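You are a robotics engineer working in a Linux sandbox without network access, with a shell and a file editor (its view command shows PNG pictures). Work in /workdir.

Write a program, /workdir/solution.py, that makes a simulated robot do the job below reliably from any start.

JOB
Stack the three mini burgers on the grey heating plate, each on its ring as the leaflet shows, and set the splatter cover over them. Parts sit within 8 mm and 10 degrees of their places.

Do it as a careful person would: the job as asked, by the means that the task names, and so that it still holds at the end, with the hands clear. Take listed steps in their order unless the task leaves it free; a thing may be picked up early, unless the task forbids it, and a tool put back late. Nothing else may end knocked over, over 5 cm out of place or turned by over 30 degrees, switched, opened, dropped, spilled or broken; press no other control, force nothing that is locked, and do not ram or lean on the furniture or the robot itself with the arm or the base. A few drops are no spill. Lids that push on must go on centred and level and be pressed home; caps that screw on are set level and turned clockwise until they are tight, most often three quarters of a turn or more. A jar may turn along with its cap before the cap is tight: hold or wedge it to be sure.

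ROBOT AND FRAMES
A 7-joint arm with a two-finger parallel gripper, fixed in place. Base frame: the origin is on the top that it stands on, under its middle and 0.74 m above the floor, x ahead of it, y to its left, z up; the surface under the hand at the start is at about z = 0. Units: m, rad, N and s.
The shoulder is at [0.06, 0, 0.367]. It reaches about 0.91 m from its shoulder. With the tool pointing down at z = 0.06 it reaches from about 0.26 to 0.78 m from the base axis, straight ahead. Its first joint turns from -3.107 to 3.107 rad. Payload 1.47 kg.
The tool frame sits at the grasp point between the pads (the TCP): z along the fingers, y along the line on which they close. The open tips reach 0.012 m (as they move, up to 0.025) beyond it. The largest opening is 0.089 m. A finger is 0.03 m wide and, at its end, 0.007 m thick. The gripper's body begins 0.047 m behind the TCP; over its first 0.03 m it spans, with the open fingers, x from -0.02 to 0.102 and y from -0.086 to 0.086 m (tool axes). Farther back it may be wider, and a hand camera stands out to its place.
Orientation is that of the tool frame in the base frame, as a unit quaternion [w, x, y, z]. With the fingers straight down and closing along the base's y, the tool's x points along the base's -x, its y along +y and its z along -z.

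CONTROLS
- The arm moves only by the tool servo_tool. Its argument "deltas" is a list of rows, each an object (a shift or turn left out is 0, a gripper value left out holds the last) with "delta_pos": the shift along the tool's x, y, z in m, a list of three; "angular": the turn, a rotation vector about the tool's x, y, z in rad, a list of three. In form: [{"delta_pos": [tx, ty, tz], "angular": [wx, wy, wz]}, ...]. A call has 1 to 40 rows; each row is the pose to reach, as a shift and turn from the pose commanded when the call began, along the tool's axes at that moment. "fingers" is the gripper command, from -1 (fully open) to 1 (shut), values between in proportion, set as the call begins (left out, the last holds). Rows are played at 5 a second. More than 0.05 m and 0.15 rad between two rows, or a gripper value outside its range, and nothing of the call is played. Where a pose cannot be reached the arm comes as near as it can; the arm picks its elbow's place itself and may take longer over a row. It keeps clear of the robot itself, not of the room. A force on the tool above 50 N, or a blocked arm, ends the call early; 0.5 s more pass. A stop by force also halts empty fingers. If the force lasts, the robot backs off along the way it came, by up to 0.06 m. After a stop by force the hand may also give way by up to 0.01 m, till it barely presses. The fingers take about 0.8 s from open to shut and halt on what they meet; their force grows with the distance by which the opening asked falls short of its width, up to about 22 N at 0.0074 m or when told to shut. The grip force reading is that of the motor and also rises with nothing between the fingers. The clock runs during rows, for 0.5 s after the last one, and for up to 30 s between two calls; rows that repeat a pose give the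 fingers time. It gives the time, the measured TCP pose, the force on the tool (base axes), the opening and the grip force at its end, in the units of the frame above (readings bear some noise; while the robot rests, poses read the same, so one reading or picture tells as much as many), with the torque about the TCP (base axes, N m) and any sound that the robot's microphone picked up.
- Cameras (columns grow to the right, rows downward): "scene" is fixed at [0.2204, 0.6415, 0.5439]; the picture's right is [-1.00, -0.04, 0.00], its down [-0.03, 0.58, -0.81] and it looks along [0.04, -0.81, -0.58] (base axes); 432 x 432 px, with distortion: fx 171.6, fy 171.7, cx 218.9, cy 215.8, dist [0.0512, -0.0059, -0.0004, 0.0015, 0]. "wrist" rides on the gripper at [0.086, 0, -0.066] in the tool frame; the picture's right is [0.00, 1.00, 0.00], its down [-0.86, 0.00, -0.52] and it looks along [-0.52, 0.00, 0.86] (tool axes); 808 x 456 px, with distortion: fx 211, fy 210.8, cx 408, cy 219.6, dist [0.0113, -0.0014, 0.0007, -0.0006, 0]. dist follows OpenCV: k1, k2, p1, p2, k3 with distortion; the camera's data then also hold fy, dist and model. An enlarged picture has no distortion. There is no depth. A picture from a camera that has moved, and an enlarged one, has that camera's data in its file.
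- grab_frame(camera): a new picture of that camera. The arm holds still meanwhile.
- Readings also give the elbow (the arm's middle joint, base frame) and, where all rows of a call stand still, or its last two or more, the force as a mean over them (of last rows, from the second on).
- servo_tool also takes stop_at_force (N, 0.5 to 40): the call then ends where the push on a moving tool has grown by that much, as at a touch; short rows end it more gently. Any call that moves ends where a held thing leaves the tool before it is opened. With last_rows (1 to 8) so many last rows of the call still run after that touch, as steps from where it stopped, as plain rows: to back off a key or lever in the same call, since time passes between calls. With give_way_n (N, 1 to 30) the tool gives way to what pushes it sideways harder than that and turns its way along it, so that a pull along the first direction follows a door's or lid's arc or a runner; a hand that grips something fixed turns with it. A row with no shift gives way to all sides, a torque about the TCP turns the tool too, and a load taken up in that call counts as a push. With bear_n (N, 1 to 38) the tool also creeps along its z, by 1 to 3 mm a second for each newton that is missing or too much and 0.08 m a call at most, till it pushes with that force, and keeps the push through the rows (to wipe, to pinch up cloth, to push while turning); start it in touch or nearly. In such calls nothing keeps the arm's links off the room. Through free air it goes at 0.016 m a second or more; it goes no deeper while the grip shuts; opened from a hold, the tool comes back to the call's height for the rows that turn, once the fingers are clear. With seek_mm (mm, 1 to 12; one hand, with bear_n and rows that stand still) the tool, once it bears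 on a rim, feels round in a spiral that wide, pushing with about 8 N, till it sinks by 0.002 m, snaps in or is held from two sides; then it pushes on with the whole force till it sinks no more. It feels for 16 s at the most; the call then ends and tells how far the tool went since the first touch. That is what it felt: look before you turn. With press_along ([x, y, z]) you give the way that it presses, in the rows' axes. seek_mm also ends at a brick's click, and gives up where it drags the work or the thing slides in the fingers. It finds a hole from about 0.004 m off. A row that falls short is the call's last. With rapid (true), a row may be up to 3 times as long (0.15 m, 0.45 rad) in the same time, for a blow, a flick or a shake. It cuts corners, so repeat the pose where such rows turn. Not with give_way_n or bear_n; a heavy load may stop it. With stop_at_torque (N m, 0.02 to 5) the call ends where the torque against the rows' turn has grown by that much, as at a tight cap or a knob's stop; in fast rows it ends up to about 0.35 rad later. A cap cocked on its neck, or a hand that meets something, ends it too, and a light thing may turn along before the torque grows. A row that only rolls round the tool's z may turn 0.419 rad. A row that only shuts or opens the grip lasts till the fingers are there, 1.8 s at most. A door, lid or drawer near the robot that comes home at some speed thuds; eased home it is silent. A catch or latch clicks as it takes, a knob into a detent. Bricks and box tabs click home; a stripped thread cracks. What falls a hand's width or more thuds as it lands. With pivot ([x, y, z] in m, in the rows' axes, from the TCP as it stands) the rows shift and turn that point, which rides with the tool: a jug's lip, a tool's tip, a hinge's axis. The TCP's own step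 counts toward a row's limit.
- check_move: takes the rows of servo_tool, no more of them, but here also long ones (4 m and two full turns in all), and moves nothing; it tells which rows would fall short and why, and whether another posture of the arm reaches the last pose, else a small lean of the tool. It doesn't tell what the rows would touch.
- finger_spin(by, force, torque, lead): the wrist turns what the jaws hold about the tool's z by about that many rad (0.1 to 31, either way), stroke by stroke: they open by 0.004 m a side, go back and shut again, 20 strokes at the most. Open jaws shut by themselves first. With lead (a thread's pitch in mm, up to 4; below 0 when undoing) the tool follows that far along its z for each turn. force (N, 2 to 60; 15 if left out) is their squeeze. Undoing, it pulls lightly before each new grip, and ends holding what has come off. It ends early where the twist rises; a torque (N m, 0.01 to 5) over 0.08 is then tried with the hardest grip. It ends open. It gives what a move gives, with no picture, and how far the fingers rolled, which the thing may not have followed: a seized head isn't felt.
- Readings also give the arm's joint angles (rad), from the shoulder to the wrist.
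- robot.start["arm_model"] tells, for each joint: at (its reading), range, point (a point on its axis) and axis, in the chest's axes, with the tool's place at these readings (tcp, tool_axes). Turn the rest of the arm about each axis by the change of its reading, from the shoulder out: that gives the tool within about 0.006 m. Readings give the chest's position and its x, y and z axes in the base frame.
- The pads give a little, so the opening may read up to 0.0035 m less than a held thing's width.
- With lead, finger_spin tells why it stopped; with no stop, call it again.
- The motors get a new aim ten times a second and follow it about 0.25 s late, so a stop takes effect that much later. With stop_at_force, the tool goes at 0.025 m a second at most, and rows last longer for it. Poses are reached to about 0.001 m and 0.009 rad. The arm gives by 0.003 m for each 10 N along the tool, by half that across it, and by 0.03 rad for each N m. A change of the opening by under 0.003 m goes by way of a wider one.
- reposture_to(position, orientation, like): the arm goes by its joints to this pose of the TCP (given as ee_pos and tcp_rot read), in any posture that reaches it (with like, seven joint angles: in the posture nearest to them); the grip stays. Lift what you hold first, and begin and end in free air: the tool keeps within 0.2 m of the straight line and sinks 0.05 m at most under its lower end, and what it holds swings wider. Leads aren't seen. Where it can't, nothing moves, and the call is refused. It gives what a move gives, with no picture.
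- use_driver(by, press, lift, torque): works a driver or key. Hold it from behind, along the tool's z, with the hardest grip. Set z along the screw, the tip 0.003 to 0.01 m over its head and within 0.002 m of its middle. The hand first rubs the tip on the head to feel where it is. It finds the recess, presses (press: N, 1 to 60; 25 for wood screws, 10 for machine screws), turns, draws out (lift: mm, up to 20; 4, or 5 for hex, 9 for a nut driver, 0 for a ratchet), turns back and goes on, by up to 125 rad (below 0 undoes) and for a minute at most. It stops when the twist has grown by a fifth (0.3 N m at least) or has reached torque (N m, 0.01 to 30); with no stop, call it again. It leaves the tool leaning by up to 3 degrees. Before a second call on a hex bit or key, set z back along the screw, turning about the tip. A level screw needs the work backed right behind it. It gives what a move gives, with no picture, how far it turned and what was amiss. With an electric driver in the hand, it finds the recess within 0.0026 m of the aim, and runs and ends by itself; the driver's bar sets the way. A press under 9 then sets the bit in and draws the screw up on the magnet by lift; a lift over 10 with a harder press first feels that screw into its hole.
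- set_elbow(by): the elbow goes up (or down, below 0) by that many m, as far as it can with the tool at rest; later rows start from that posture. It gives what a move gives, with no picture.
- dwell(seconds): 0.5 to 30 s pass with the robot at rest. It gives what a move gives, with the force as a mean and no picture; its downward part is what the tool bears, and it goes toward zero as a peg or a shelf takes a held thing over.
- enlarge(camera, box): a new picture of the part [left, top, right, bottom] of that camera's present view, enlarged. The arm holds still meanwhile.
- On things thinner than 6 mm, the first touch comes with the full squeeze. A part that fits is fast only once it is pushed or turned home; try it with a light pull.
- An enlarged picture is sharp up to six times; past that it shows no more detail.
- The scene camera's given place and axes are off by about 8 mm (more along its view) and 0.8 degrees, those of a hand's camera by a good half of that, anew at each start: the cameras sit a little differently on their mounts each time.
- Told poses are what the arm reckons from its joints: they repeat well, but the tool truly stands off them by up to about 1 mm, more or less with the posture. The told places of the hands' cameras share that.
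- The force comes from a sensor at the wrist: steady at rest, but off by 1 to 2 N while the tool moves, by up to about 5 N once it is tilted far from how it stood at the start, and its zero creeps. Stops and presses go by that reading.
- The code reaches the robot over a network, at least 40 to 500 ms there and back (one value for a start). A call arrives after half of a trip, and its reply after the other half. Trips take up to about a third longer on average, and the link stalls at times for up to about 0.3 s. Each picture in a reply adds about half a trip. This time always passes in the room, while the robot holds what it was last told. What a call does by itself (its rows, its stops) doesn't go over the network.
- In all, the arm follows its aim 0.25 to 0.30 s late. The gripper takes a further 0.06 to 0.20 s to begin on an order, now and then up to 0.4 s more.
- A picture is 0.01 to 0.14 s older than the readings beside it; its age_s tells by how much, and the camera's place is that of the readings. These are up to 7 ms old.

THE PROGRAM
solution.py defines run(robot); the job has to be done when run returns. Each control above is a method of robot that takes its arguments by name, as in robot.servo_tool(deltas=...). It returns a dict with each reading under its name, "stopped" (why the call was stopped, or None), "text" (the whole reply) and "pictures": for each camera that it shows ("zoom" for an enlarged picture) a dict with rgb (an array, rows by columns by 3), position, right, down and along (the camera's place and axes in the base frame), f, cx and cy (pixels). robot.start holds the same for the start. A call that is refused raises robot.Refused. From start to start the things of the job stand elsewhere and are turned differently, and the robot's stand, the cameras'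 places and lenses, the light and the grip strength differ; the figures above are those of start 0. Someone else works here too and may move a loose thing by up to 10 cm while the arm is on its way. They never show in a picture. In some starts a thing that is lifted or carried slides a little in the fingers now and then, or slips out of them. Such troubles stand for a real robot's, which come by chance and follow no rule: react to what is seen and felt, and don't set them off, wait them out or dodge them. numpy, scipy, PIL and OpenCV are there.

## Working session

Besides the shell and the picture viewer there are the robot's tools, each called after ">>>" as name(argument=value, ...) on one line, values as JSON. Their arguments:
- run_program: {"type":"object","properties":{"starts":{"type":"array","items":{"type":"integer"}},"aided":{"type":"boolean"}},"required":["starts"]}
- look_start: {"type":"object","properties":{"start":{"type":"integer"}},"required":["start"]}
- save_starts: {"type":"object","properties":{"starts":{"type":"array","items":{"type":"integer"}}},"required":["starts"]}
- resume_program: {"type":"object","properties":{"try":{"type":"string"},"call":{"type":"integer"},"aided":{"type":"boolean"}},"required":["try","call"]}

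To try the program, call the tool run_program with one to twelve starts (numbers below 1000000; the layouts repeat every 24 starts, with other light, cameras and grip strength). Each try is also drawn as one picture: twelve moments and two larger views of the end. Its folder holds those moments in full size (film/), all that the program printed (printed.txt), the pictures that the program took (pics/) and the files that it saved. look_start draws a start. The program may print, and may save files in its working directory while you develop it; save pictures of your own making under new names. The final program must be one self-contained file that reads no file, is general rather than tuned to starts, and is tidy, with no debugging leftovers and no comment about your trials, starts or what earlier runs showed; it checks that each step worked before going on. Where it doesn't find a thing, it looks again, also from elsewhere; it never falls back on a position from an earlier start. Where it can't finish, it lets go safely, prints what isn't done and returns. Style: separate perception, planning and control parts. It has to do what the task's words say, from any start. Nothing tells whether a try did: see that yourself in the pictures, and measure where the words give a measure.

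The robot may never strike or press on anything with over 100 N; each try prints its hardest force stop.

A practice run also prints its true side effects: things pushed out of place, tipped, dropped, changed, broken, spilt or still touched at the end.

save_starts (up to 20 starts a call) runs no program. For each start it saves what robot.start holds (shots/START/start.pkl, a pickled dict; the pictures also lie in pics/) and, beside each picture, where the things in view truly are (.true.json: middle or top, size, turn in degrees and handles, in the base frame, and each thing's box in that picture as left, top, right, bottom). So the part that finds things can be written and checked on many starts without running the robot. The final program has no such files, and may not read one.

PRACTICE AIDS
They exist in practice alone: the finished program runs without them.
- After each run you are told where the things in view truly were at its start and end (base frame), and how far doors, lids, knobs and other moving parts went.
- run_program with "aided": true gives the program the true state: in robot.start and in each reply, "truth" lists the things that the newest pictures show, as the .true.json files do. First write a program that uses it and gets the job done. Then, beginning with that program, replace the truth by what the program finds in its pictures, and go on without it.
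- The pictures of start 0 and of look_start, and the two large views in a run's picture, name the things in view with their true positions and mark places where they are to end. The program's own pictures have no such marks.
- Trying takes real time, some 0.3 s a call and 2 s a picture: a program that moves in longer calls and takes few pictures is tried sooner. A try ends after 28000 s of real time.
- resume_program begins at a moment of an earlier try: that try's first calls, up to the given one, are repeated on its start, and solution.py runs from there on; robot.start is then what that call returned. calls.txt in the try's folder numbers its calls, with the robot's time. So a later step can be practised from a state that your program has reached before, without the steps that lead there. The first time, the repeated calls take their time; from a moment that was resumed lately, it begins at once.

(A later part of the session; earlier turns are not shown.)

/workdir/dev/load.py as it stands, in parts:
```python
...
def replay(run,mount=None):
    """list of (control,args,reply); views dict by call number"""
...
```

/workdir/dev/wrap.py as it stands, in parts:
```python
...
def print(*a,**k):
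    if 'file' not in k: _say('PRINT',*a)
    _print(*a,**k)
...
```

```bash
cd /workdir && python - <<'E'
import glob,re,pickle,os,numpy as np
for f in sorted(glob.glob('/workdir/runs/03[3-9]*/dev.txt')+glob.glob('/workdir/runs/04*/dev.txt')):
    T=open(f).read().splitlines()
    idx=[i for i,l in enumerate(T) if re.search(r'the (tomato slice|bun top|bun base) is not in the hand',l)]
    if not idx: continue
    L=pickle.load(open(os.path.dirname(f)+'/replay.pkl','rb'))
    for i in idx:
        t=float(T[i].split()[0]); n=max(j for j,(c,k,r) in enumerate(L) if isinstance(r,dict) and r.get('time_s',1e9)<=t+.05)
        s=max(j for j in range(n) if 'fingers' in L[j][1] and j<n-1)
        seq=' '.join('%s%.1f'%(c[0],r['grip_force'])+('!' if r.get('stopped') else '')+('*' if r.get('sound') else '') for c,k,r in L[s:n] if isinstance(r,dict) and 'grip_force' in r)
        print(f[14:26],T[i].split('the ')[1][:8],'z %.3f'%L[n][2]['ee_pos'][2],seq)
E
```

```text
033_start317 bun top  z 0.127 s1.5 d1.2 s0.5 r0.6 r0.0! d0.0 d0.1 d0.0 d0.0 d0.0
033_start318 bun top  z 0.077 s1.7 d1.8 s1.5 r0.0! d0.0 d0.0 d0.0 d0.0 d0.1
034_start321 bun base z 0.072 s1.0 d0.0 d1.2 d1.3 s0.0! d0.1 d0.1 d0.1 d0.0 d0.1
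034_start321 bun top  z 0.074 s1.7 d1.5 s0.0! d0.0 d0.2 d0.0 d0.1 d0.0
034_start321 bun top  z 0.129 s1.3 d1.0 s0.8 r1.4 r1.0 r0.1! d0.0 d0.1 d0.0 d0.0 d0.1
034_start322 bun base z 0.130 s2.4 d1.3 s1.2 r0.0 d0.0 d0.0 d0.1 d0.1 d0.1
034_start322 tomato s z 0.151 s1.1 d1.3 s1.9 r0.7 r0.0! d0.2 d0.1 d0.0 d0.0 d0.1
035_start341 bun base z 0.073 s1.0 d1.3 s0.1! d0.0 d0.0 d0.1 d0.1 d0.0
035_start341 bun base z 0.131 s1.3 d1.4 s1.4 r0.0 d0.1 d0.1 d0.2 d0.0 d0.1
035_start342 tomato s z 0.060 s1.8 d1.3 s0.1! d0.0 d0.1 d0.1 d0.1 d0.1
035_start342 tomato s z 0.060 s2.3 d1.3 s0.0! d0.0 d0.1 d0.0 d0.0 d0.1
035_start342 tomato s z 0.059 s2.7 d1.8 s0.1! d0.0 d0.0 d0.1 d0.0 d0.1
035_start347 bun top  z 0.131 s1.5 d1.1 s0.7 r1.1 r0.0! d0.0 d0.1 d0.1 d0.0 d0.1
036_start354 bun top  z 0.076 s1.5 d1.1 s0.1 d0.0 d0.0 d0.1 d0.1 d0.0
037_start361 bun top  z 0.130 s2.3 d2.0 s1.1 r0.1! d0.1 d0.0 d0.1 d0.2 d0.0
037_start362 bun base z 0.129 s2.3 d1.1 s0.7 r1.2 r0.1! d0.1 d0.0 d0.1 d0.1 d0.0
037_start362 tomato s z 0.045 s1.5 d0.9 s0.2! d0.0 d0.1 d0.1 d0.0 d0.1
037_start362 bun top  z 0.076 s0.9 d1.3 s0.0 d0.1 d0.0 d0.0 d0.1 d0.0
037_start369 bun top  z 0.089 s0.5 d1.1 s1.5 r1.3 r0.5 s0.4 d0.0 d0.2 d0.2 d0.2 d1.0
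037_start371 bun base z 0.070 s1.7 d1.4 s0.1! d0.1 d0.1 d0.1 d0.0 d0.0
037_start371 tomato s z 0.042 s1.6 d0.9 s0.3! d0.1 d0.1 d0.0 d0.2 d0.1
037_start371 bun top  z 0.075 s1.5! d0.7 s0.1 d0.1 d0.1 d0.0 d0.1 d0.1
038_start377 tomato s z 0.117 s1.1 d0.5 s0.7 r0.0! d0.1 d0.1 d0.0 d0.0 d0.0
038_start377 tomato s z 0.043 s1.0 d1.0 s0.0! d0.0 d0.1 d0.0 d0.1 d0.0
038_start377 bun top  z 0.131 s2.0 d1.5 s0.8 r0.8 r0.1! d0.1 d0.0 d0.0 d0.2 d0.0
039_start390 bun top  z 0.113 s1.7 d1.2 s0.5 s0.1! d0.0 d0.0 d0.0 d0.0 d0.0
039_start394 tomato s z 0.145 s2.3 d1.1 s1.0 r0.7 r0.0! d0.1 d0.0 d0.0 d0.1 d0.1
040_start402 bun top  z 0.135 s0.4 d1.2 s1.1 r0.1! d0.0 d0.1 d0.0 d0.0 d0.1
040_start403 bun top  z 0.076 s1.8 d1.2 s0.1 d0.1 d0.2 d0.0 d0.1 d0.0
040_start403 bun top  z 0.123 s1.6 d0.8 s0.5 r0.7 r0.2! d0.0 d0.0 d0.1 d0.1 d0.1
040_start404 bun base z 0.069 s2.3 d1.0 s0.2! d0.0 d0.0 d0.0 d0.0 d0.0
040_start404 bun base z 0.130 s1.8 d1.4 s0.5 r0.0! d0.0 d0.0 d0.1 d0.1 d0.1
040_start405 bun top  z 0.077 s1.0 d0.9 s0.5 r1.0 r0.1! d0.0 d0.1 d0.1 d0.1 d0.0
040_start410 tomato s z 0.054 s1.8 d0.5 s0.1! d0.1 d0.1 d0.0 d0.2 d0.0
041_start411 bun base z 0.071 s1.3 d0.7 s0.0! d0.1 d0.0 d0.0 d0.0 d0.0
041_start416 bun top  z 0.083 s3.8 d1.4 d0.9 s0.0 d0.0 d0.1 d0.1 d0.0 d0.1
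044_start443 bun top  z 0.113 s1.8 d1.5 s1.1 r1.4 r1.3 s0.0! d0.1 d0.1 d0.1 d0.0 d0.0
```

```bash
cd /workdir && cat dev/softstat.py; grep -l " SQ " runs/*/dev.txt | sed 's/runs\///; s/\/dev.txt//' | tr '\n' ' '; echo; python - <<'E'
import glob,re,collections,numpy as np
S=collections.defaultdict(list)
for f in sorted(glob.glob('/workdir/runs/*/dev.txt')):
    for l in open(f):
        if ' SQ ' in l:
            p=l.split(); i=p.index('^'); v=lambda s:[float(x) for x in s.rstrip('L').split('/')]
            try: S[(f[14:17],p[3],float(p[2]))].append(v(p[i-1])+v(p[i+2])+['L' in p[i-3]])
            except Exception as e: pass
for k in sorted(S):
    a=np.array(S[k]); print(k,len(a),'w %.1f g %.1f (max %.1f)'%(np.median(a[:,0]),np.median(a[:,1]),a[:,1].max()),'lost',(a[:,3]<.4).sum(),'Lflag',int(a[:,4].sum()))
E
grep -h STIFF runs/*/dev.txt | head -5
```

```text
import glob,re,sys,collections
import numpy as np
rows=collections.defaultdict(list)
for d in sorted(sum((glob.glob('/workdir/runs/%s*'%a) for a in sys.argv[1:]),[])):
    for l in open(d+'/dev.txt'):
        w=l.split()
        if len(w)>2 and w[1]=='STIFF':
            v=[tuple(map(float,x.rstrip('L').split('/'))) for x in w[2:]]
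            print(d.split('start')[1],'k %.2f'%((v[2][1]+v[6][1]-v[0][1]-v[4][1])/8),' '.join(w[2:6]+w[10:]))
        if len(w)>2 and w[1]=='SQ': rows[(float(w[2]),w[3],d.split('start')[1],w[4])].append([x for x in w[8:] if '/' in x])
def val(x): return tuple(map(float,x.rstrip('L').split('/')))
for k,v in sorted(rows.items()):
    m=np.median([val(x) for r in v for x in r],0)
    odd=[(i,r) for i,r in enumerate(v) if any('L' in x or abs(val(x)[0]-m[0])>.9 or abs(val(x)[1]-m[1])>1.6 for x in r) or len(r)<6]
    print(*k,'n',len(v),'%.1f/%.1f'%tuple(m),'last',v[-1][2],'odd',[i for i,r in odd] or '','|',' '.join(odd[0][1]) if odd else '')
017_start0 017_start3 020_start50 020_start59 020_start73 020_start75 020_start76 020_start77 020_start79 020_start85 021_start100 021_start101 021_start102 021_start104 021_start105 021_start49 021_start50 021_start59 021_start85 021_start97 021_start98 021_start99 
  87.0 STIFF 54.4/3.2 72.0/0.1 52.7/12.2 72.0/0.1 54.0/2.4 72.0/0.1 52.5/12.7 72.0/0.0 61.9/0.1 69.9/0.1 61.9/0.3
  88.4 STIFF 54.8/3.7 72.5/0.0 53.1/12.3 72.5/0.1 54.4/5.1 72.0/0.1 53.1/12.2 72.5/0.1 62.4/0.1 70.3/0.1 62.4/0.1
  94.1 STIFF 54.9/3.6 72.5/0.1 53.2/11.2 71.7/0.2 54.3/4.5 72.0/0.1 53.5/10.5 71.7/0.2 61.6/0.1 69.7/0.0 61.6/0.0
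  70.8 STIFF 54.8/3.3 72.5/0.0 53.6/9.7 71.6/0.1 54.4/3.7 72.0/0.0 53.6/9.8 71.6/0.0 61.6/0.1 69.6/0.0 61.6/0.0
  82.9 STIFF 54.7/3.3 72.5/0.0 53.6/10.7 71.5/0.1 54.7/3.9 72.0/0.0 53.1/12.0 72.5/0.0 62.3/0.1 70.4/0.1 62.3/0.0Traceback (most recent call last):
  File "<stdin>", line 6, in <module>
ValueError: '^' is not in list
```

```bash
cd /workdir && python - <<'E'
import glob,re,collections,numpy as np
S=collections.defaultdict(list)
for f in sorted(glob.glob('/workdir/runs/02[01]*/dev.txt')):
    for l in open(f):
        if ' SQ ' in l and '^' in l:
            p=l.split(); i=p.index('^'); v=lambda s:[float(x) for x in s.rstrip('L').split('/')]
            try: S[(f[14:17],p[3],float(p[2]))].append(v(p[i-1])+v(p[i+2])+['L' in p[i-3]])
            except Exception as e: pass
for k in sorted(S):
    a=np.array(S[k]); print(k,len(a),'w %.1f g %.1f (max %.1f)'%(np.median(a[:,0]),np.median(a[:,1]),a[:,1].max()),'lost',(a[:,3]<.4).sum(),'Lflag',int(a[:,4].sum()))
E
python dev/softstat.py 021 | cut -c1-190 | grep -v "odd  |" | head -50; ls runs/021_start100 runs/020_start50
```

```text
('021', 'bun_base', 3.0) 120 w 52.7 g 0.9 (max 1.7) lost 19 Lflag 33
('021', 'bun_base', 9.0) 120 w 48.0 g 3.3 (max 12.8) lost 9 Lflag 12
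('021', 'bun_base', 13.5) 120 w 44.7 g 6.9 (max 8.5) lost 1 Lflag 0
('021', 'bun_top', 3.0) 120 w 53.2 g 0.9 (max 1.7) lost 14 Lflag 23
('021', 'bun_top', 9.0) 120 w 47.9 g 2.9 (max 17.6) lost 5 Lflag 6
('021', 'bun_top', 13.5) 120 w 44.7 g 5.8 (max 7.1) lost 0 Lflag 0
('021', 'tomato_slice', 2.5) 20 w 50.8 g 0.9 (max 1.7) lost 3 Lflag 9
('021', 'tomato_slice', 7.6) 52 w 46.3 g 2.7 (max 9.2) lost 2 Lflag 6
('021', 'tomato_slice', 11.5) 40 w 43.7 g 5.4 (max 6.0) lost 0 Lflag 0
100 k 2.41 54.4/3.2 72.0/0.1 52.7/12.2 72.0/0.1 61.9/0.1 69.9/0.1 61.9/0.3
101 k 1.96 54.8/3.7 72.5/0.0 53.1/12.3 72.5/0.1 62.4/0.1 70.3/0.1 62.4/0.1
102 k 1.70 54.9/3.6 72.5/0.1 53.2/11.2 71.7/0.2 61.6/0.1 69.7/0.0 61.6/0.0
104 k 1.56 54.8/3.3 72.5/0.0 53.6/9.7 71.6/0.1 61.6/0.1 69.6/0.0 61.6/0.0
105 k 1.94 54.7/3.3 72.5/0.0 53.6/10.7 71.5/0.1 62.3/0.1 70.4/0.1 62.3/0.0
49 k 2.70 54.9/3.8 72.5/0.1 52.9/14.5 72.0/0.1 61.9/0.1 70.0/0.1 61.9/0.2
50 k 2.27 54.4/4.0 72.0/0.1 53.1/13.8 72.5/0.0 62.4/0.1 70.3/0.2 62.4/0.0
59 k 2.66 54.9/3.8 72.3/0.0 53.3/14.6 72.0/0.0 61.9/0.1 69.9/0.1 61.9/0.0
85 k 2.06 54.7/3.6 72.3/0.0 53.1/12.6 72.3/0.0 61.4/0.1 69.4/0.0 61.4/0.0
97 k 1.66 54.7/3.6 72.4/0.1 53.2/10.5 71.5/0.0 61.6/0.1 69.6/0.1 61.6/0.1
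98 k 2.35 54.8/3.9 72.5/0.0 53.2/13.1 72.5/0.0 62.4/0.0 70.3/0.1 62.4/0.0
99 k 2.00 54.8/4.6 72.5/0.1 53.6/13.0 71.6/0.0 61.5/0.1 69.5/0.1 61.5/0.0
2.5 tomato_slice 104 0 n 10 50.8/0.8 last 50.8/1.0 odd [0, 1, 3, 5, 7, 9] | 51.2/1.2L 51.2/0.9 51.2/0.4 51.2/0.6 51.2/0.2
2.5 tomato_slice 97 0 n 10 50.8/0.8 last 50.4/1.0 odd [0, 1, 2, 4, 5, 9] | 64.8/1.2L 50.4/0.7 50.4/0.9 50.4/1.1 50.4/0.5 50.8/0.9
3.0 bun_base 100 5 n 10 52.6/0.8 last 52.7/0.6 odd [0, 2] | 52.5/0.8L 52.5/1.0 52.5/0.7 52.5/0.7 52.5/0.8 52.5/0.9
3.0 bun_base 101 5 n 10 52.5/0.7 last 52.5/0.7 odd [0, 1, 3, 4, 5, 6, 8] | 51.7/1.4 51.7/1.5 51.7/1.4 51.7/0.5 51.7/1.0 53.6/1.6L
3.0 bun_base 102 4 n 10 52.4/0.7 last 52.9/0.7 odd [0, 1, 3, 6, 8] | 45.6/7.8L 52.4/1.1 52.4/1.0 52.4/0.6 52.4/0.7 52.4/0.7
3.0 bun_base 104 6 n 10 52.8/0.8 last 52.8/0.7 odd [2, 3, 4, 5, 7, 8] | 53.2/3.1L 52.4/0.9 52.4/1.3 52.4/1.3 52.4/0.8 52.4/1.7
3.0 bun_base 105 5 n 10 52.6/0.8 last 52.4/0.9 odd [0, 1, 2, 3, 4, 5, 7, 9] | 54.1/2.8L 52.4/0.6 52.9/0.9 52.4/0.4 52.4/0.8 52.9/1.7
3.0 bun_base 49 5 n 10 52.4/0.7 last 52.9/0.1 odd [0, 1, 3, 4, 5, 8, 9] | 53.5/2.4L 52.9/0.8 52.4/0.6 52.4/1.3 52.4/0.8 52.4/1.2
3.0 bun_base 50 5 n 10 52.5/0.9 last 52.5/0.9 odd [1, 3, 4, 6, 8, 9] | 52.7/0.6 52.7/0.8 52.7/0.8 52.7/0.8 52.7/1.1 52.7/1.3L
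3.0 bun_base 59 5 n 10 52.5/1.0 last 52.8/1.0 odd [0, 3, 4, 8] | 52.8/0.7 52.8/0.6 52.8/1.2 52.8/0.7 52.8/0.4 52.8/0.7L
3.0 bun_base 85 4 n 10 52.8/0.9 last 53.1/0.6 odd [2, 8, 9] | 54.4/3.4L 51.5/1.1 51.5/1.6 51.5/1.6 51.5/1.1 51.5/1.4
3.0 bun_base 97 6 n 10 52.8/0.9 last 52.8/0.5 odd [2, 3, 4, 8] | 52.8/1.3L 52.8/0.8 52.8/1.0 52.4/0.6 52.4/1.2 52.4/1.1
3.0 bun_base 98 4 n 10 52.8/0.7 last 52.8/0.4 odd [1, 2, 4, 5, 6, 7, 9] | 52.8/1.0 52.8/0.4 52.8/0.8 52.8/0.2 52.8/0.3
3.0 bun_base 99 4 n 10 52.7/0.7 last 51.7/1.0 odd [1, 2, 3, 4, 5, 6, 7, 8, 9] | 52.7/0.6 52.7/0.9 52.7/0.7 52.7/0.5 52.7/0.8 52.7/0.5L
3.0 bun_top 100 2 n 10 53.1/0.8 last 53.1/0.6 odd [2, 3, 4, 5, 9] | 53.6/1.5L 53.1/1.5 53.1/1.1 53.1/0.6 53.1/0.5 53.6/1.0
3.0 bun_top 101 2 n 10 53.1/1.0 last 52.7/1.1 odd [2, 4, 6, 8] | 65.9/0.1L 61.1/1.5 53.1/1.0 53.1/1.1 53.1/0.6 53.1/0.8
3.0 bun_top 102 1 n 10 53.2/0.8 last 53.2/0.9 odd [0, 3, 4, 7] | 52.9/0.7L 52.9/0.7 52.9/0.3 52.9/0.8 52.9/0.9 52.9/0.8
3.0 bun_top 104 3 n 10 53.2/0.8 last 53.6/0.7 odd [6, 8] | 54.0/3.7 52.8/0.9 52.8/0.9 52.8/0.5 52.8/0.5 53.2/0.7
3.0 bun_top 105 2 n 10 53.1/0.9 last 53.6/0.8 odd [1, 2, 3, 4, 6, 9] | 53.1/1.2 53.1/0.7 53.1/1.2 53.1/0.7 53.1/0.7 53.1/1.2L
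3.0 bun_top 49 2 n 10 53.2/0.9 last 53.5/0.8 odd [1, 2, 3, 4, 6] | 53.2/0.2 53.2/0.6 53.2/1.1 53.2/0.8 52.9/0.2
3.0 bun_top 50 2 n 10 53.6/0.9 last 54.0/1.2 odd [0, 1, 3, 5, 9] | 53.6/1.0L 53.1/0.6 53.1/0.8 53.1/0.7 53.1/0.4 53.6/1.4
3.0 bun_top 59 2 n 10 53.3/0.8 last 53.3/1.5 odd [1, 3, 4, 5, 6] | 52.0/1.6 52.0/1.2 52.0/0.9 52.0/1.2 52.0/1.4 52.0/0.8
3.0 bun_top 85 1 n 10 53.1/0.7 last 53.8/0.5 odd [5, 6, 7, 8] | 53.1/1.3L 52.8/1.1 52.8/0.8 52.8/1.2 52.8/0.6 52.8/0.4
3.0 bun_top 97 3 n 10 53.2/0.9 last 53.2/0.8 odd [0, 1, 2, 3] | 53.2/0.1L 53.2/0.8 53.2/0.4 52.8/0.5 53.2/0.7 53.2/1.0
3.0 bun_top 98 1 n 10 53.4/1.0 last 53.6/0.7 odd [1] | 51.2/1.3 51.2/1.4 51.2/1.1 51.2/1.3 51.2/1.3 51.2/1.1
3.0 bun_top 99 1 n 10 53.1/0.9 last 53.1/0.6 odd [1, 4] | 53.6/0.5L 54.0/1.1 54.0/1.2 53.6/0.9 54.0/0.8 53.6/0.8
7.6 tomato_slice 100 0 n 10 46.0/2.3 last 46.0/1.6 odd [0, 1, 4] | 46.4/2.9 46.4/3.0 46.4/3.1 46.0/3.4 46.0/3.3 46.0/3.2L
7.6 tomato_slice 101 0 n 10 46.0/2.5 last 46.0/2.5 odd [3, 4, 5, 8] | 46.0/2.0 46.0/2.4 46.0/2.8 46.0/2.0 46.0/2.3 46.0/2.4L
7.6 tomato_slice 49 0 n 10 46.5/2.9 last 45.9/1.9 odd [5, 6, 9] | 46.8/2.7 50.1/10.3 45.9/3.1 45.6/3.1 45.6/2.9 45.6/3.7
7.6 tomato_slice 50 0 n 2 46.0/2.9 last 44.7/9.2 odd [1] | 47.3/3.6L 48.1/0.1 44.7/9.2 46.4/0.1L 45.1/0.0
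7.6 tomato_slice 59 0 n 10 46.0/2.4 last 45.2/2.4 odd [3, 6, 7, 8, 9] | 46.0/2.8 46.0/2.0 46.0/3.1 46.0/2.5 46.0/2.4 46.0/2.4L
9.0 bun_base 100 6 n 10 48.1/2.9 last 47.7/3.2 odd [1, 6] | 46.0/7.9 46.8/3.6 46.8/4.1 46.8/3.4 46.8/4.0 46.8/3.6
9.0 bun_base 101 6 n 10 47.7/3.2 last 47.7/1.4 odd [5, 6, 8, 9] | 50.0/8.1L 47.7/4.6 47.7/4.6 47.3/3.6 47.3/3.8 47.3/3.6
9.0 bun_base 102 5 n 10 48.4/3.1 last 47.6/3.4 odd [1, 7] | 48.4/3.8 48.7/3.1 48.4/3.1 46.5/0.2L 46.5/0.0
9.0 bun_base 49 6 n 10 47.6/2.9 last 47.3/1.2 odd [3, 5, 6, 7, 8, 9] | 48.4/7.0L 52.1/13.5 47.9/3.2 47.9/2.9 47.9/2.9 47.9/2.8
9.0 bun_base 50 6 n 10 47.3/1.4 last 47.3/1.2 odd [0, 1, 2, 3, 4, 5, 6, 7, 8, 9] | 47.7/3.3 47.7/3.3 47.7/3.5 47.7/3.6 47.7/3.7 47.7/3.7
9.0 bun_base 59 6 n 10 47.6/3.8 last 47.3/2.1 odd [6, 7, 8, 9] | 48.9/0.1 61.1/0.6 47.6/2.9 47.3/2.3 47.3/2.4 47.3/2.4
9.0 bun_base 98 5 n 10 47.5/2.8 last 47.5/2.3 odd [4] | 48.4/3.3 48.4/3.1 48.4/3.2 47.3/3.1 47.3/0.0
runs/020_start50:
calls.txt
dev.txt
film
film.png
pics
printed.txt
replay.pkl
scene1.pkl
solution.py

runs/021_start100:
calls.txt
dev.txt
film
film.png
pics
printed.txt
replay.pkl
scene1.pkl
solution.py
```

>>> run_program(starts=[456,457,458,459,460,461,462,463,464,465,466,467], aided=false)

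```text
start 456: the program ran to its end; ended at 589 s after 372 calls; force stops 0; side effects: none; picture: runs/047_start456/film.png
truly, at the start (base frame, m): heating plate middle [0.273, -0.2, 0.007], turned -90.0 degrees; mini bun base middle [0.201, 0.058, 0.018], turned -53.0 degrees; mini patty middle [0.234, -0.513, 0.016], turned -97.0 degrees; cheddar square middle [0.414, -0.608, 0.02], turned -90.0 degrees; tomato slice middle [0.435, -0.699, 0.005], turned -73.0 degrees; mini bun top middle [0.406, 0.161, 0.017], turned 80.0 degrees; mini bun base middle [0.524, 0.269, 0.008], turned 62.0 degrees; mini patty middle [0.558, -0.449, 0.006], turned 68.0 degrees; cheddar square middle [0.414, -0.52, 0.02], turned -90.0 degrees; mini patty middle [0.276, -0.401, 0.016], turned -161.0 degrees; mini bun top middle [0.433, 0.026, 0.012], turned 93.0 degrees; mini bun base middle [0.185, 0.306, 0.015], turned 153.0 degrees; chicken fillet middle [0.178, -0.3, 0.008], turned -145.0 degrees; onion ring middle [0.32, -0.683, 0.006], turned -179.0 degrees; cheddar square middle [0.414, -0.432, 0.02], turned -90.0 degrees; mini bun top middle [0.292, 0.02, 0.02], turned 167.0 degrees
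truly, at the end (base frame, m): heating plate middle [0.273, -0.2, 0.007], turned -90.0 degrees; mini bun base middle [0.273, -0.117, 0.014], turned -174.0 degrees; mini patty middle [0.273, -0.114, 0.028], turned -66.0 degrees; cheddar square middle [0.273, -0.287, 0.051], turned 0.0 degrees; mini bun top middle [0.273, -0.287, 0.065], turned 26.0 degrees; mini bun base middle [0.273, -0.286, 0.014], turned -12.0 degrees; mini patty middle [0.273, -0.2, 0.044], turned 68.0 degrees; cheddar square middle [0.274, -0.114, 0.036], turned 0.0 degrees; mini patty middle [0.272, -0.199, 0.028], turned -161.0 degrees; mini bun top middle [0.273, -0.2, 0.062], turned 47.0 degrees; mini bun base middle [0.273, -0.201, 0.014], turned 122.0 degrees; chicken fillet middle [0.274, -0.286, 0.029], turned 168.0 degrees; cheddar square middle [0.274, -0.2, 0.036], turned 1.0 degrees; mini bun top middle [0.274, -0.115, 0.059], turned 60.0 degrees; splatter cover middle [0.274, -0.202, 0.057], turned -90.0 degrees; leaflet middle [0.643, -0.142, 0.133], turned -94.0 degrees
Trouble: the bun top is not in the hand.
Done: the three burgers are stacked and covered.

start 457: the program ran to its end; ended at 610 s after 401 calls; force stops 0; side effects: none; picture: runs/047_start457/film.png
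truly, at the start (base frame, m): heating plate middle [0.273, -0.2, 0.007], turned -90.0 degrees; mini bun base middle [0.311, 0.203, 0.018], turned 98.0 degrees; mini patty middle [0.59, -0.572, 0.006], turned -68.0 degrees; cheddar square middle [0.414, -0.608, 0.02], turned -90.0 degrees; tomato slice middle [0.301, -0.557, 0.015], turned -101.0 degrees; mini bun top middle [0.344, -0.001, 0.022], turned 135.0 degrees; mini bun base middle [0.475, 0.008, 0.008], turned -3.0 degrees; mini patty middle [0.245, -0.474, 0.016], turned -170.0 degrees; cheddar square middle [0.414, -0.52, 0.02], turned -90.0 degrees; mini patty middle [0.344, -0.738, 0.006], turned -101.0 degrees; mini bun top middle [0.44, 0.097, 0.012], turned -157.0 degrees; mini bun base middle [0.327, 0.336, 0.008], turned 24.0 degrees; chicken fillet middle [0.282, -0.197, 0.014], turned 6.0 degrees; onion ring middle [0.217, -0.391, 0.016], turned 173.0 degrees; cheddar square middle [0.414, -0.432, 0.02], turned -90.0 degrees; mini bun top middle [0.417, 0.197, 0.019], turned 22.0 degrees
truly, at the end (base frame, m): heating plate middle [0.273, -0.2, 0.007], turned -90.0 degrees; mini bun base middle [0.273, -0.2, 0.014], turned 10.0 degrees; mini patty middle [0.272, -0.115, 0.028], turned -38.0 degrees; cheddar square middle [0.272, -0.286, 0.051], turned -90.0 degrees; mini bun top middle [0.273, -0.114, 0.059], turned 120.0 degrees; mini bun base middle [0.272, -0.114, 0.014], turned -18.0 degrees; mini patty middle [0.272, -0.2, 0.028], turned -156.0 degrees; cheddar square middle [0.273, -0.114, 0.036], turned 0.0 degrees; mini patty middle [0.274, -0.199, 0.044], turned -132.0 degrees; mini bun top middle [0.272, -0.2, 0.062], turned 143.0 degrees; mini bun base middle [0.272, -0.286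, 0.014], turned -66.0 degrees; chicken fillet middle [0.272, -0.286, 0.029], turned -11.0 degrees; cheddar square middle [0.273, -0.2, 0.036], turned -89.0 degrees; mini bun top middle [0.272, -0.286, 0.065], turned -40.0 degrees; splatter cover middle [0.274, -0.2, 0.057], turned -90.0 degrees; leaflet middle [0.626, -0.267, 0.133], turned -86.0 degrees
Trouble: the splatter cover has been moved.
Done: the three burgers are stacked and covered.

start 458: the program ran to its end; ended at 602 s after 406 calls; force stops 0; side effects: none; picture: runs/047_start458/film.png
truly, at the start (base frame, m): heating plate middle [0.236, -0.125, 0.007], turned -90.0 degrees; mini bun base middle [0.295, 0.051, 0.018], turned 162.0 degrees; mini patty middle [0.29, -0.584, 0.016], turned 87.0 degrees; cheddar square middle [0.452, -0.551, 0.02], turned -86.0 degrees; tomato slice middle [0.088, -0.269, 0.005], turned -18.0 degrees; mini bun top middle [0.22, 0.216, 0.022], turned 162.0 degrees; mini bun base middle [0.425, 0.056, 0.008], turned 67.0 degrees; mini patty middle [0.302, -0.418, 0.016], turned -79.0 degrees; cheddar square middle [0.445, -0.463, 0.02], turned -86.0 degrees; mini patty middle [0.235, -0.131, 0.012], turned 122.0 degrees; mini bun top middle [0.434, 0.155, 0.012], turned -151.0 degrees; mini bun base middle [0.49, 0.308, 0.008], turned -157.0 degrees; chicken fillet middle [0.258, -0.235, 0.014], turned 90.0 degrees; onion ring middle [0.064, -0.483, 0.006], turned -86.0 degrees; cheddar square middle [0.439, -0.375, 0.02], turned -86.0 degrees; mini bun top middle [0.213, 0.348, 0.018], turned 76.0 degrees
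truly, at the end (base frame, m): heating plate middle [0.236, -0.125, 0.007], turned -90.0 degrees; mini bun base middle [0.236, -0.039, 0.014], turned 147.0 degrees; mini patty middle [0.236, -0.126, 0.044], turned 131.0 degrees; cheddar square middle [0.236, -0.211, 0.051], turned -90.0 degrees; tomato slice middle [0.237, -0.039, 0.042], turned 42.0 degrees; mini bun top middle [0.236, -0.039, 0.059], turned 149.0 degrees; mini bun base middle [0.237, -0.125, 0.014], turned -6.0 degrees; mini patty middle [0.237, -0.04, 0.028], turned -33.0 degrees; cheddar square middle [0.238, -0.04, 0.036], turned 0.0 degrees; mini patty middle [0.236, -0.125, 0.028], turned 105.0 degrees; mini bun top middle [0.237, -0.125, 0.062], turned -166.0 degrees; mini bun base middle [0.237, -0.212, 0.014], turned 127.0 degrees; chicken fillet middle [0.237, -0.212, 0.029], turned 105.0 degrees; onion ring middle [0.236, -0.211, 0.043], turned -41.0 degrees; cheddar square middle [0.235, -0.126, 0.036], turned -3.0 degrees; mini bun top middle [0.236, -0.211, 0.065], turned -73.0 degrees
Trouble: the tomato slice is not in the hand.
Done: the three burgers are stacked and covered.

start 459: the program ran to its end; ended at 559 s after 387 calls; force stops 0; side effects: none; picture: runs/047_start459/film.png
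truly, at the start (base frame, m): heating plate middle [0.275, 0.061, 0.007], turned -94.0 degrees; mini bun base middle [0.234, 0.286, 0.018], turned -90.0 degrees; mini patty middle [0.442, -0.446, 0.006], turned 70.0 degrees; cheddar square middle [0.414, -0.358, 0.02], turned -90.0 degrees; tomato slice middle [0.531, -0.373, 0.005], turned 64.0 degrees; mini bun top middle [0.467, 0.299, 0.012], turned -132.0 degrees; mini bun base middle [0.557, 0.425, 0.008], turned -82.0 degrees; mini patty middle [0.061, -0.27, 0.006], turned -156.0 degrees; cheddar square middle [0.414, -0.27, 0.02], turned -90.0 degrees; mini patty middle [0.191, -0.182, 0.014], turned 128.0 degrees; mini bun top middle [0.266, 0.061, 0.018], turned -79.0 degrees; mini bun base middle [0.241, 0.572, 0.008], turned 127.0 degrees; chicken fillet middle [0.55, -0.166, 0.008], turned -124.0 degrees; onion ring middle [0.316, -0.299, 0.016], turned 39.0 degrees; cheddar square middle [0.414, -0.182, 0.02], turned -90.0 degrees; mini bun top middle [0.362, 0.585, 0.012], turned 21.0 degrees
truly, at the end (base frame, m): heating plate middle [0.275, 0.061, 0.007], turned -94.0 degrees; mini bun base middle [0.281, 0.147, 0.014], turned -107.0 degrees; mini patty middle [0.276, 0.06, 0.044], turned 141.0 degrees; tomato slice middle [0.282, 0.147, 0.042], turned 164.0 degrees; mini bun top middle [0.276, 0.061, 0.062], turned -166.0 degrees; mini bun base middle [0.277, 0.063, 0.014], turned -56.0 degrees; mini patty middle [0.281, 0.147, 0.028], turned 6.0 degrees; cheddar square middle [0.282, 0.147, 0.036], turned -4.0 degrees; mini patty middle [0.277, 0.061, 0.028], turned 155.0 degrees; mini bun top middle [0.282, 0.147, 0.059], turned -37.0 degrees; mini bun base middle [0.271, -0.026,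 0.014], turned 19.0 degrees; chicken fillet middle [0.271, -0.025, 0.029], turned -67.0 degrees; cheddar square middle [0.275, 0.061, 0.036], turned -1.0 degrees; mini bun top middle [0.27, -0.025, 0.065], turned -134.0 degrees; splatter cover middle [0.275, 0.062, 0.057], turned -94.0 degrees; leaflet middle [0.645, 0.109, 0.133], turned -90.0 degrees
Done: the three burgers are stacked and covered.

start 460: the program ran to its end; ended at 605 s after 401 calls; force stops 0; side effects: none; picture: runs/047_start460/film.png
truly, at the start (base frame, m): heating plate middle [0.289, -0.061, 0.007], turned -89.0 degrees; mini bun base middle [0.52, 0.214, 0.008], turned 59.0 degrees; mini patty middle [0.127, -0.238, 0.006], turned -171.0 degrees; cheddar square middle [0.414, -0.458, 0.02], turned -90.0 degrees; tomato slice middle [0.247, -0.501, 0.015], turned -96.0 degrees; mini bun top middle [0.428, 0.128, 0.012], turned -1.0 degrees; mini bun base middle [0.211, 0.452, 0.008], turned 77.0 degrees; mini patty middle [0.268, -0.042, 0.012], turned -62.0 degrees; cheddar square middle [0.414, -0.37, 0.02], turned -90.0 degrees; mini patty middle [0.353, -0.575, 0.006], turned 116.0 degrees; mini bun top middle [0.137, 0.298, 0.022], turned 133.0 degrees; mini bun base middle [0.351, 0.141, 0.008], turned -176.0 degrees; chicken fillet middle [0.491, -0.341, 0.008], turned -25.0 degrees; onion ring middle [0.208, -0.418, 0.016], turned -38.0 degrees; cheddar square middle [0.414, -0.282, 0.02], turned -90.0 degrees; mini bun top middle [0.295, 0.41, 0.02], turned 121.0 degrees
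truly, at the end (base frame, m): heating plate middle [0.289, -0.061, 0.007], turned -89.0 degrees; mini bun base middle [0.289, -0.061, 0.014], turned -14.0 degrees; mini patty middle [0.29, -0.061, 0.028], turned -109.0 degrees; cheddar square middle [0.292, -0.147, 0.051], turned 0.0 degrees; mini bun top middle [0.289, 0.025, 0.059], turned -75.0 degrees; mini bun base middle [0.291, -0.147, 0.014], turned -41.0 degrees; mini patty middle [0.288, 0.025, 0.028], turned -62.0 degrees; mini patty middle [0.29, -0.061, 0.044], turned 162.0 degrees; mini bun top middle [0.29, -0.061, 0.062], turned 44.0 degrees; mini bun base middle [0.287, 0.024, 0.014], turned 125.0 degrees; chicken fillet middle [0.291, -0.148, 0.029], turned -70.0 degrees; cheddar square middle [0.289, -0.062, 0.036], turned 1.0 degrees; mini bun top middle [0.292, -0.147, 0.065], turned 5.0 degrees; splatter cover middle [0.289, -0.061, 0.057], turned -89.0 degrees; leaflet middle [0.656, -0.082, 0.133], turned -88.0 degrees; fillings board middle [0.328, -0.37, 0.009], turned -90.0 degrees
Trouble: the splatter cover has been moved.
Done: the three burgers are stacked and covered.

start 461: the program ran to its end; ended at 521 s after 391 calls; force stops 0; side effects: none; picture: runs/047_start461/film.png
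truly, at the start (base frame, m): heating plate middle [0.276, -0.246, 0.007], turned -95.0 degrees; mini bun base middle [0.234, 0.028, 0.018], turned -13.0 degrees; mini patty middle [0.125, -0.608, 0.006], turned -173.0 degrees; cheddar square middle [0.414, -0.658, 0.02], turned -90.0 degrees; tomato slice middle [0.089, -0.514, 0.005], turned -165.0 degrees; mini bun top middle [0.3, -0.186, 0.018], turned 73.0 degrees; mini bun base middle [0.424, 0.219, 0.018], turned 163.0 degrees; mini patty middle [0.332, -0.572, 0.016], turned -123.0 degrees; cheddar square middle [0.414, -0.57, 0.02], turned -90.0 degrees; mini patty middle [0.318, -0.677, 0.016], turned -167.0 degrees; mini bun top middle [0.401, 0.076, 0.022], turned -99.0 degrees; mini bun base middle [0.473, -0.014, 0.008], turned 38.0 degrees; chicken fillet middle [0.244, -0.332, 0.016], turned -5.0 degrees; onion ring middle [0.519, -0.532, 0.006], turned -139.0 degrees; cheddar square middle [0.414, -0.482, 0.02], turned -90.0 degrees; mini bun top middle [0.346, 0.254, 0.018], turned 23.0 degrees
truly, at the end (base frame, m): heating plate middle [0.276, -0.246, 0.007], turned -95.0 degrees; mini bun base middle [0.284, -0.162, 0.014], turned -78.0 degrees; mini patty middle [0.284, -0.161, 0.028], turned -102.0 degrees; cheddar square middle [0.269, -0.332, 0.051], turned -3.0 degrees; tomato slice middle [0.283, -0.161, 0.042], turned -111.0 degrees; mini bun top middle [0.276, -0.246, 0.062], turned 25.0 degrees; mini bun base middle [0.269, -0.332, 0.014], turned 84.0 degrees; mini patty middle [0.276, -0.246, 0.028], turned -112.0 degrees; cheddar square middle [0.283, -0.161, 0.036], turned -4.0 degrees; mini patty middle [0.275, -0.246, 0.044], turned -111.0 degrees; mini bun top middle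 [0.283, -0.16, 0.059], turned -164.0 degrees; mini bun base middle [0.276, -0.247, 0.014], turned -58.0 degrees; chicken fillet middle [0.269, -0.332, 0.029], turned -55.0 degrees; cheddar square middle [0.276, -0.247, 0.036], turned -95.0 degrees; mini bun top middle [0.268, -0.331, 0.065], turned -98.0 degrees; splatter cover middle [0.276, -0.247, 0.057], turned -95.0 degrees
Done: the three burgers are stacked and covered.

start 462: the program ran to its end; ended at 688 s after 392 calls; force stops 0; side effects: none; picture: runs/047_start462/film.png
truly, at the start (base frame, m): heating plate middle [0.254, -0.143, 0.007], turned -93.0 degrees; mini bun base middle [0.276, -0.228, 0.016], turned 15.0 degrees; mini patty middle [0.32, -0.693, 0.006], turned 75.0 degrees; cheddar square middle [0.414, -0.558, 0.02], turned -90.0 degrees; tomato slice middle [0.231, -0.586, 0.015], turned 87.0 degrees; mini bun top middle [0.222, 0.078, 0.021], turned 25.0 degrees; mini bun base middle [0.421, 0.128, 0.008], turned 138.0 degrees; mini patty middle [0.501, -0.441, 0.006], turned 166.0 degrees; cheddar square middle [0.414, -0.47, 0.02], turned -90.0 degrees; mini patty middle [0.199, -0.344, 0.016], turned 65.0 degrees; mini bun top middle [0.271, -0.049, 0.018], turned -93.0 degrees; mini bun base middle [0.236, 0.232, 0.018], turned 150.0 degrees; chicken fillet middle [0.563, -0.347, 0.008], turned -168.0 degrees; onion ring middle [0.193, -0.461, 0.015], turned 31.0 degrees; cheddar square middle [0.414, -0.382, 0.02], turned -90.0 degrees; mini bun top middle [0.327, 0.282, 0.022], turned 170.0 degrees
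truly, at the end (base frame, m): heating plate middle [0.254, -0.143, 0.007], turned -93.0 degrees; mini bun base middle [0.25, -0.229, 0.014], turned -33.0 degrees; mini patty middle [0.254, -0.144, 0.044], turned -153.0 degrees; cheddar square middle [0.251, -0.23, 0.051], turned 0.0 degrees; mini bun top middle [0.259, -0.058, 0.059], turned -7.0 degrees; mini patty middle [0.259, -0.057, 0.028], turned -166.0 degrees; mini patty middle [0.254, -0.144, 0.028], turned 138.0 degrees; mini bun top middle [0.25, -0.23, 0.065], turned -172.0 degrees; mini bun base middle [0.255, -0.143, 0.014], turned 43.0 degrees; chicken fillet middle [0.25, -0.228, 0.029], turned -170.0 degrees; onion ring middle [0.25, -0.229, 0.043], turned -33.0 degrees; cheddar square middle [0.254, -0.143, 0.036], turned -1.0 degrees; mini bun top middle [0.253, -0.144, 0.062], turned 78.0 degrees; splatter cover middle [0.255, -0.143, 0.057], turned -93.0 degrees; leaflet middle [0.615, -0.063, 0.133], turned -98.0 degrees; fillings board middle [0.328, -0.47, 0.009], turned -90.0 degrees
Trouble: the tomato slice is not in the hand.
Done: the three burgers are stacked and covered.

start 463: the program ran to its end; ended at 512 s after 361 calls; force stops 0; side effects: none; picture: runs/047_start463/film.png
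truly, at the start (base frame, m): heating plate middle [0.328, 0.113, 0.007], turned 146.0 degrees; mini bun base middle [0.306, 0.254, 0.008], turned 30.0 degrees; mini patty middle [0.681, -0.298, 0.006], turned -67.0 degrees; cheddar square middle [0.687, -0.102, 0.02], turned -45.0 degrees; tomato slice middle [0.752, 0.017, 0.005], turned -56.0 degrees; mini bun top middle [0.297, 0.417, 0.012], turned 134.0 degrees; mini bun base middle [0.028, 0.313, 0.018], turned -44.0 degrees; mini patty middle [0.569, -0.276, 0.016], turned -48.0 degrees; cheddar square middle [0.625, -0.039, 0.02], turned -45.0 degrees; mini patty middle [0.276, -0.009, 0.006], turned 8.0 degrees; mini bun top middle [0.29, 0.151, 0.018], turned 135.0 degrees; mini bun base middle [-0.042, 0.465, 0.008], turned 36.0 degrees; chicken fillet middle [0.391, -0.07, 0.015], turned 148.0 degrees; onion ring middle [0.601, -0.191, 0.016], turned 38.0 degrees; cheddar square middle [0.563, 0.023, 0.02], turned -45.0 degrees; mini bun top middle [0.19, 0.464, 0.012], turned -139.0 degrees
truly, at the end (base frame, m): heating plate middle [0.328, 0.113, 0.007], turned 146.0 degrees; mini bun base middle [0.258, 0.161, 0.014], turned -4.0 degrees; mini patty middle [0.327, 0.113, 0.044], turned 4.0 degrees; cheddar square middle [0.258, 0.163, 0.051], turned 55.0 degrees; tomato slice middle [0.399, 0.065, 0.042], turned -16.0 degrees; mini bun top middle [0.257, 0.162, 0.065], turned 55.0 degrees; mini bun base middle [0.328, 0.114, 0.014], turned -123.0 degrees; mini patty middle [0.399, 0.065, 0.028], turned -8.0 degrees; cheddar square middle [0.328, 0.113, 0.036], turned 55.0 degrees; mini patty middle [0.328, 0.114, 0.028], turned 34.0 degrees; mini bun top middle [0.398, 0.065, 0.059], turned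 -139.0 degrees; mini bun base middle [0.4, 0.064, 0.014], turned -58.0 degrees; chicken fillet middle [0.257, 0.162, 0.029], turned -131.0 degrees; cheddar square middle [0.4, 0.064, 0.036], turned -35.0 degrees; mini bun top middle [0.328, 0.113, 0.062], turned 157.0 degrees; splatter cover middle [0.328, 0.115, 0.057], turned 146.0 degrees
Done: the three burgers are stacked and covered.

start 464: the program ran to its end; ended at 575 s after 395 calls; force stops 0; side effects: none; picture: runs/047_start464/film.png
truly, at the start (base frame, m): heating plate middle [0.311, -0.204, 0.007], turned -89.0 degrees; mini bun base middle [0.264, 0.004, 0.018], turned 175.0 degrees; mini patty middle [0.216, -0.67, 0.012], turned 71.0 degrees; cheddar square middle [0.414, -0.608, 0.02], turned -90.0 degrees; tomato slice middle [0.528, -0.509, 0.005], turned 67.0 degrees; mini bun top middle [0.317, -0.219, 0.018], turned 144.0 degrees; mini bun base middle [0.55, 0.218, 0.008], turned -104.0 degrees; mini patty middle [0.178, -0.514, 0.012], turned 117.0 degrees; cheddar square middle [0.414, -0.52, 0.02], turned -90.0 degrees; mini patty middle [0.173, -0.277, 0.006], turned -34.0 degrees; mini bun top middle [0.432, 0.126, 0.012], turned -47.0 degrees; mini bun base middle [0.222, 0.137, 0.018], turned -174.0 degrees; chicken fillet middle [0.487, -0.708, 0.008], turned -168.0 degrees; onion ring middle [0.321, -0.556, 0.016], turned 47.0 degrees; cheddar square middle [0.414, -0.432, 0.02], turned -90.0 degrees; mini bun top middle [0.261, 0.257, 0.022], turned -69.0 degrees
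truly, at the end (base frame, m): heating plate middle [0.311, -0.204, 0.007], turned -89.0 degrees; mini bun base middle [0.309, -0.119, 0.014], turned 130.0 degrees; mini patty middle [0.31, -0.202, 0.044], turned 103.0 degrees; cheddar square middle [0.313, -0.291, 0.051], turned -90.0 degrees; tomato slice middle [0.31, -0.118, 0.042], turned 83.0 degrees; mini bun top middle [0.313, -0.289, 0.065], turned 114.0 degrees; mini bun base middle [0.312, -0.289, 0.014], turned -178.0 degrees; mini patty middle [0.309, -0.117, 0.028], turned 74.0 degrees; cheddar square middle [0.31, -0.118, 0.036], turned -1.0 degrees; mini patty middle [0.311, -0.203, 0.028], turned 12.0 degrees; mini bun top middle [0.31, -0.118, 0.059], turned -91.0 degrees; mini bun base middle [0.311, -0.205, 0.014], turned 42.0 degrees; chicken fillet middle [0.312, -0.287, 0.029], turned -153.0 degrees; cheddar square middle [0.312, -0.203, 0.036], turned 1.0 degrees; mini bun top middle [0.311, -0.204, 0.062], turned -158.0 degrees; splatter cover middle [0.312, -0.206, 0.057], turned 91.0 degrees
Trouble: the bun base is not in the hand.
Done: the three burgers are stacked and covered.

start 465: the program ran to its end; ended at 598 s after 394 calls; force stops 0; side effects: none; picture: runs/047_start465/film.png
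truly, at the start (base frame, m): heating plate middle [0.291, -0.2, 0.007], turned -86.0 degrees; mini bun base middle [0.262, 0.097, 0.018], turned 89.0 degrees; mini patty middle [0.248, -0.521, 0.016], turned 134.0 degrees; cheddar square middle [0.414, -0.608, 0.02], turned -90.0 degrees; tomato slice middle [0.184, -0.644, 0.011], turned -177.0 degrees; mini bun top middle [0.297, -0.107, 0.018], turned 45.0 degrees; mini bun base middle [0.466, 0.016, 0.008], turned 1.0 degrees; mini patty middle [0.115, -0.166, 0.006], turned -32.0 degrees; cheddar square middle [0.414, -0.52, 0.02], turned -90.0 degrees; mini patty middle [0.09, -0.47, 0.006], turned 154.0 degrees; mini bun top middle [0.453, 0.128, 0.012], turned -105.0 degrees; mini bun base middle [0.205, 0.281, 0.018], turned -147.0 degrees; chicken fillet middle [0.278, -0.661, 0.016], turned -131.0 degrees; onion ring middle [0.537, -0.605, 0.006], turned -20.0 degrees; cheddar square middle [0.414, -0.432, 0.02], turned -90.0 degrees; mini bun top middle [0.297, 0.196, 0.022], turned -62.0 degrees
truly, at the end (base frame, m): heating plate middle [0.291, -0.2, 0.007], turned -86.0 degrees; mini bun base middle [0.287, -0.115, 0.014], turned -43.0 degrees; mini patty middle [0.29, -0.199, 0.028], turned 152.0 degrees; cheddar square middle [0.296, -0.285, 0.051], turned -85.0 degrees; tomato slice middle [0.285, -0.114, 0.042], turned -38.0 degrees; mini bun top middle [0.286, -0.113, 0.059], turned -58.0 degrees; mini bun base middle [0.292, -0.201, 0.014], turned -56.0 degrees; mini patty middle [0.286, -0.115, 0.028], turned -14.0 degrees; cheddar square middle [0.285, -0.112, 0.036], turned -84.0 degrees; mini patty middle [0.29, -0.199, 0.044], turned 172.0 degrees; mini bun top middle [0.29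, -0.199, 0.062], turned -162.0 degrees; mini bun base middle [0.296, -0.286, 0.014], turned 96.0 degrees; chicken fillet middle [0.295, -0.284, 0.029], turned -91.0 degrees; cheddar square middle [0.29, -0.2, 0.036], turned -86.0 degrees; mini bun top middle [0.295, -0.286, 0.065], turned -161.0 degrees; splatter cover middle [0.289, -0.201, 0.057], turned -86.0 degrees
Done: the three burgers are stacked and covered.

start 466: the program ran to its end; ended at 590 s after 397 calls; force stops 0; side effects: none; picture: runs/047_start466/film.png
truly, at the start (base frame, m): heating plate middle [0.292, -0.255, 0.007], turned -90.0 degrees; mini bun base middle [0.503, -0.022, 0.008], turned 179.0 degrees; mini patty middle [0.252, -0.748, 0.014], turned -171.0 degrees; cheddar square middle [0.432, -0.68, 0.02], turned -86.0 degrees; tomato slice middle [0.529, -0.461, 0.005], turned 175.0 degrees; mini bun top middle [0.24, 0.002, 0.022], turned 22.0 degrees; mini bun base middle [0.343, -0.002, 0.018], turned 171.0 degrees; mini patty middle [0.186, -0.49, 0.012], turned 168.0 degrees; cheddar square middle [0.426, -0.592, 0.02], turned -86.0 degrees; mini patty middle [0.292, -0.144, 0.013], turned 180.0 degrees; mini bun top middle [0.402, 0.122, 0.019], turned -157.0 degrees; mini bun base middle [0.277, 0.28, 0.008], turned 99.0 degrees; chicken fillet middle [0.138, -0.293, 0.008], turned 117.0 degrees; onion ring middle [0.079, -0.614, 0.006], turned 72.0 degrees; cheddar square middle [0.42, -0.505, 0.02], turned -86.0 degrees; mini bun top middle [0.38, 0.21, 0.022], turned 17.0 degrees
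truly, at the end (base frame, m): heating plate middle [0.292, -0.255, 0.007], turned -90.0 degrees; mini bun base middle [0.292, -0.255, 0.014], turned 120.0 degrees; mini patty middle [0.291, -0.256, 0.044], turned -96.0 degrees; cheddar square middle [0.292, -0.34, 0.051], turned -92.0 degrees; mini bun top middle [0.293, -0.17, 0.059], turned -13.0 degrees; mini bun base middle [0.292, -0.17, 0.014], turned 140.0 degrees; mini patty middle [0.291, -0.17, 0.028], turned 140.0 degrees; cheddar square middle [0.293, -0.17, 0.036], turned -3.0 degrees; mini patty middle [0.292, -0.255, 0.028], turned -134.0 degrees; mini bun top middle [0.292, -0.256, 0.062], turned -173.0 degrees; chicken fillet middle [0.292, -0.341, 0.029], turned 132.0 degrees; cheddar square middle [0.292, -0.256, 0.036], turned -87.0 degrees; mini bun top middle [0.292, -0.341, 0.065], turned -75.0 degrees; splatter cover middle [0.292, -0.256, 0.057], turned -90.0 degrees; leaflet middle [0.673, -0.263, 0.133], turned -90.0 degrees; fillings board middle [0.34, -0.598, 0.009], turned -86.0 degrees
Trouble: the bun base is not in the hand.
Done: the three burgers are stacked and covered.

start 467: the program ran to its end; ended at 802 s after 479 calls; force stops 0; side effects: none; picture: runs/047_start467/film.png
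truly, at the start (base frame, m): heating plate middle [0.291, 0.065, 0.007], turned -43.0 degrees; mini bun base middle [0.165, 0.224, 0.018], turned 130.0 degrees; mini patty middle [0.339, -0.009, 0.012], turned 44.0 degrees; cheddar square middle [0.687, -0.102, 0.02], turned -45.0 degrees; tomato slice middle [0.783, 0.01, 0.005], turned 85.0 degrees; mini bun top middle [0.286, 0.354, 0.012], turned 9.0 degrees; mini bun base middle [0.005, 0.249, 0.018], turned 5.0 degrees; mini patty middle [0.676, -0.261, 0.006], turned -104.0 degrees; cheddar square middle [0.625, -0.039, 0.02], turned -45.0 degrees; mini patty middle [0.282, 0.068, 0.012], turned -61.0 degrees; mini bun top middle [0.07, 0.569, 0.012], turned -154.0 degrees; mini bun base middle [-0.046, 0.46, 0.008], turned -4.0 degrees; chicken fillet middle [0.287, -0.112, 0.008], turned 54.0 degrees; onion ring middle [0.45, -0.298, 0.006], turned 112.0 degrees; cheddar square middle [0.563, 0.023, 0.02], turned -45.0 degrees; mini bun top middle [0.214, 0.434, 0.012], turned 110.0 degrees
truly, at the end (base frame, m): heating plate middle [0.291, 0.065, 0.007], turned -43.0 degrees; mini bun base middle [0.23, 0.123, 0.014], turned 57.0 degrees; mini patty middle [0.229, 0.124, 0.028], turned 16.0 degrees; cheddar square middle [0.354, 0.007, 0.051], turned 47.0 degrees; tomato slice middle [0.227, 0.124, 0.042], turned -169.0 degrees; mini bun top middle [0.228, 0.124, 0.059], turned -47.0 degrees; mini bun base middle [0.292, 0.064, 0.014], turned -82.0 degrees; mini patty middle [0.291, 0.065, 0.044], turned -102.0 degrees; cheddar square middle [0.228, 0.126, 0.036], turned 43.0 degrees; mini patty middle [0.291, 0.066, 0.028], turned -58.0 degrees; mini bun top middle [0.353, 0.006, 0.065], turned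 -107.0 degrees; mini bun base middle [0.356, 0.006, 0.014], turned -107.0 degrees; chicken fillet middle [0.355, 0.007, 0.029], turned 70.0 degrees; onion ring middle [0.353, 0.006, 0.043], turned 175.0 degrees; cheddar square middle [0.291, 0.066, 0.036], turned 47.0 degrees; mini bun top middle [0.291, 0.064, 0.062], turned 51.0 degrees
Trouble: the bun top is not in the hand.
Trouble: the bun top lies the other way up.
Trouble: nothing can be cleared away without a new look at the table.
Trouble: the upturned bun top is not in the hand.
Trouble: the upturned bun top lies the other way up.
Done: the three burgers are stacked and covered.
```

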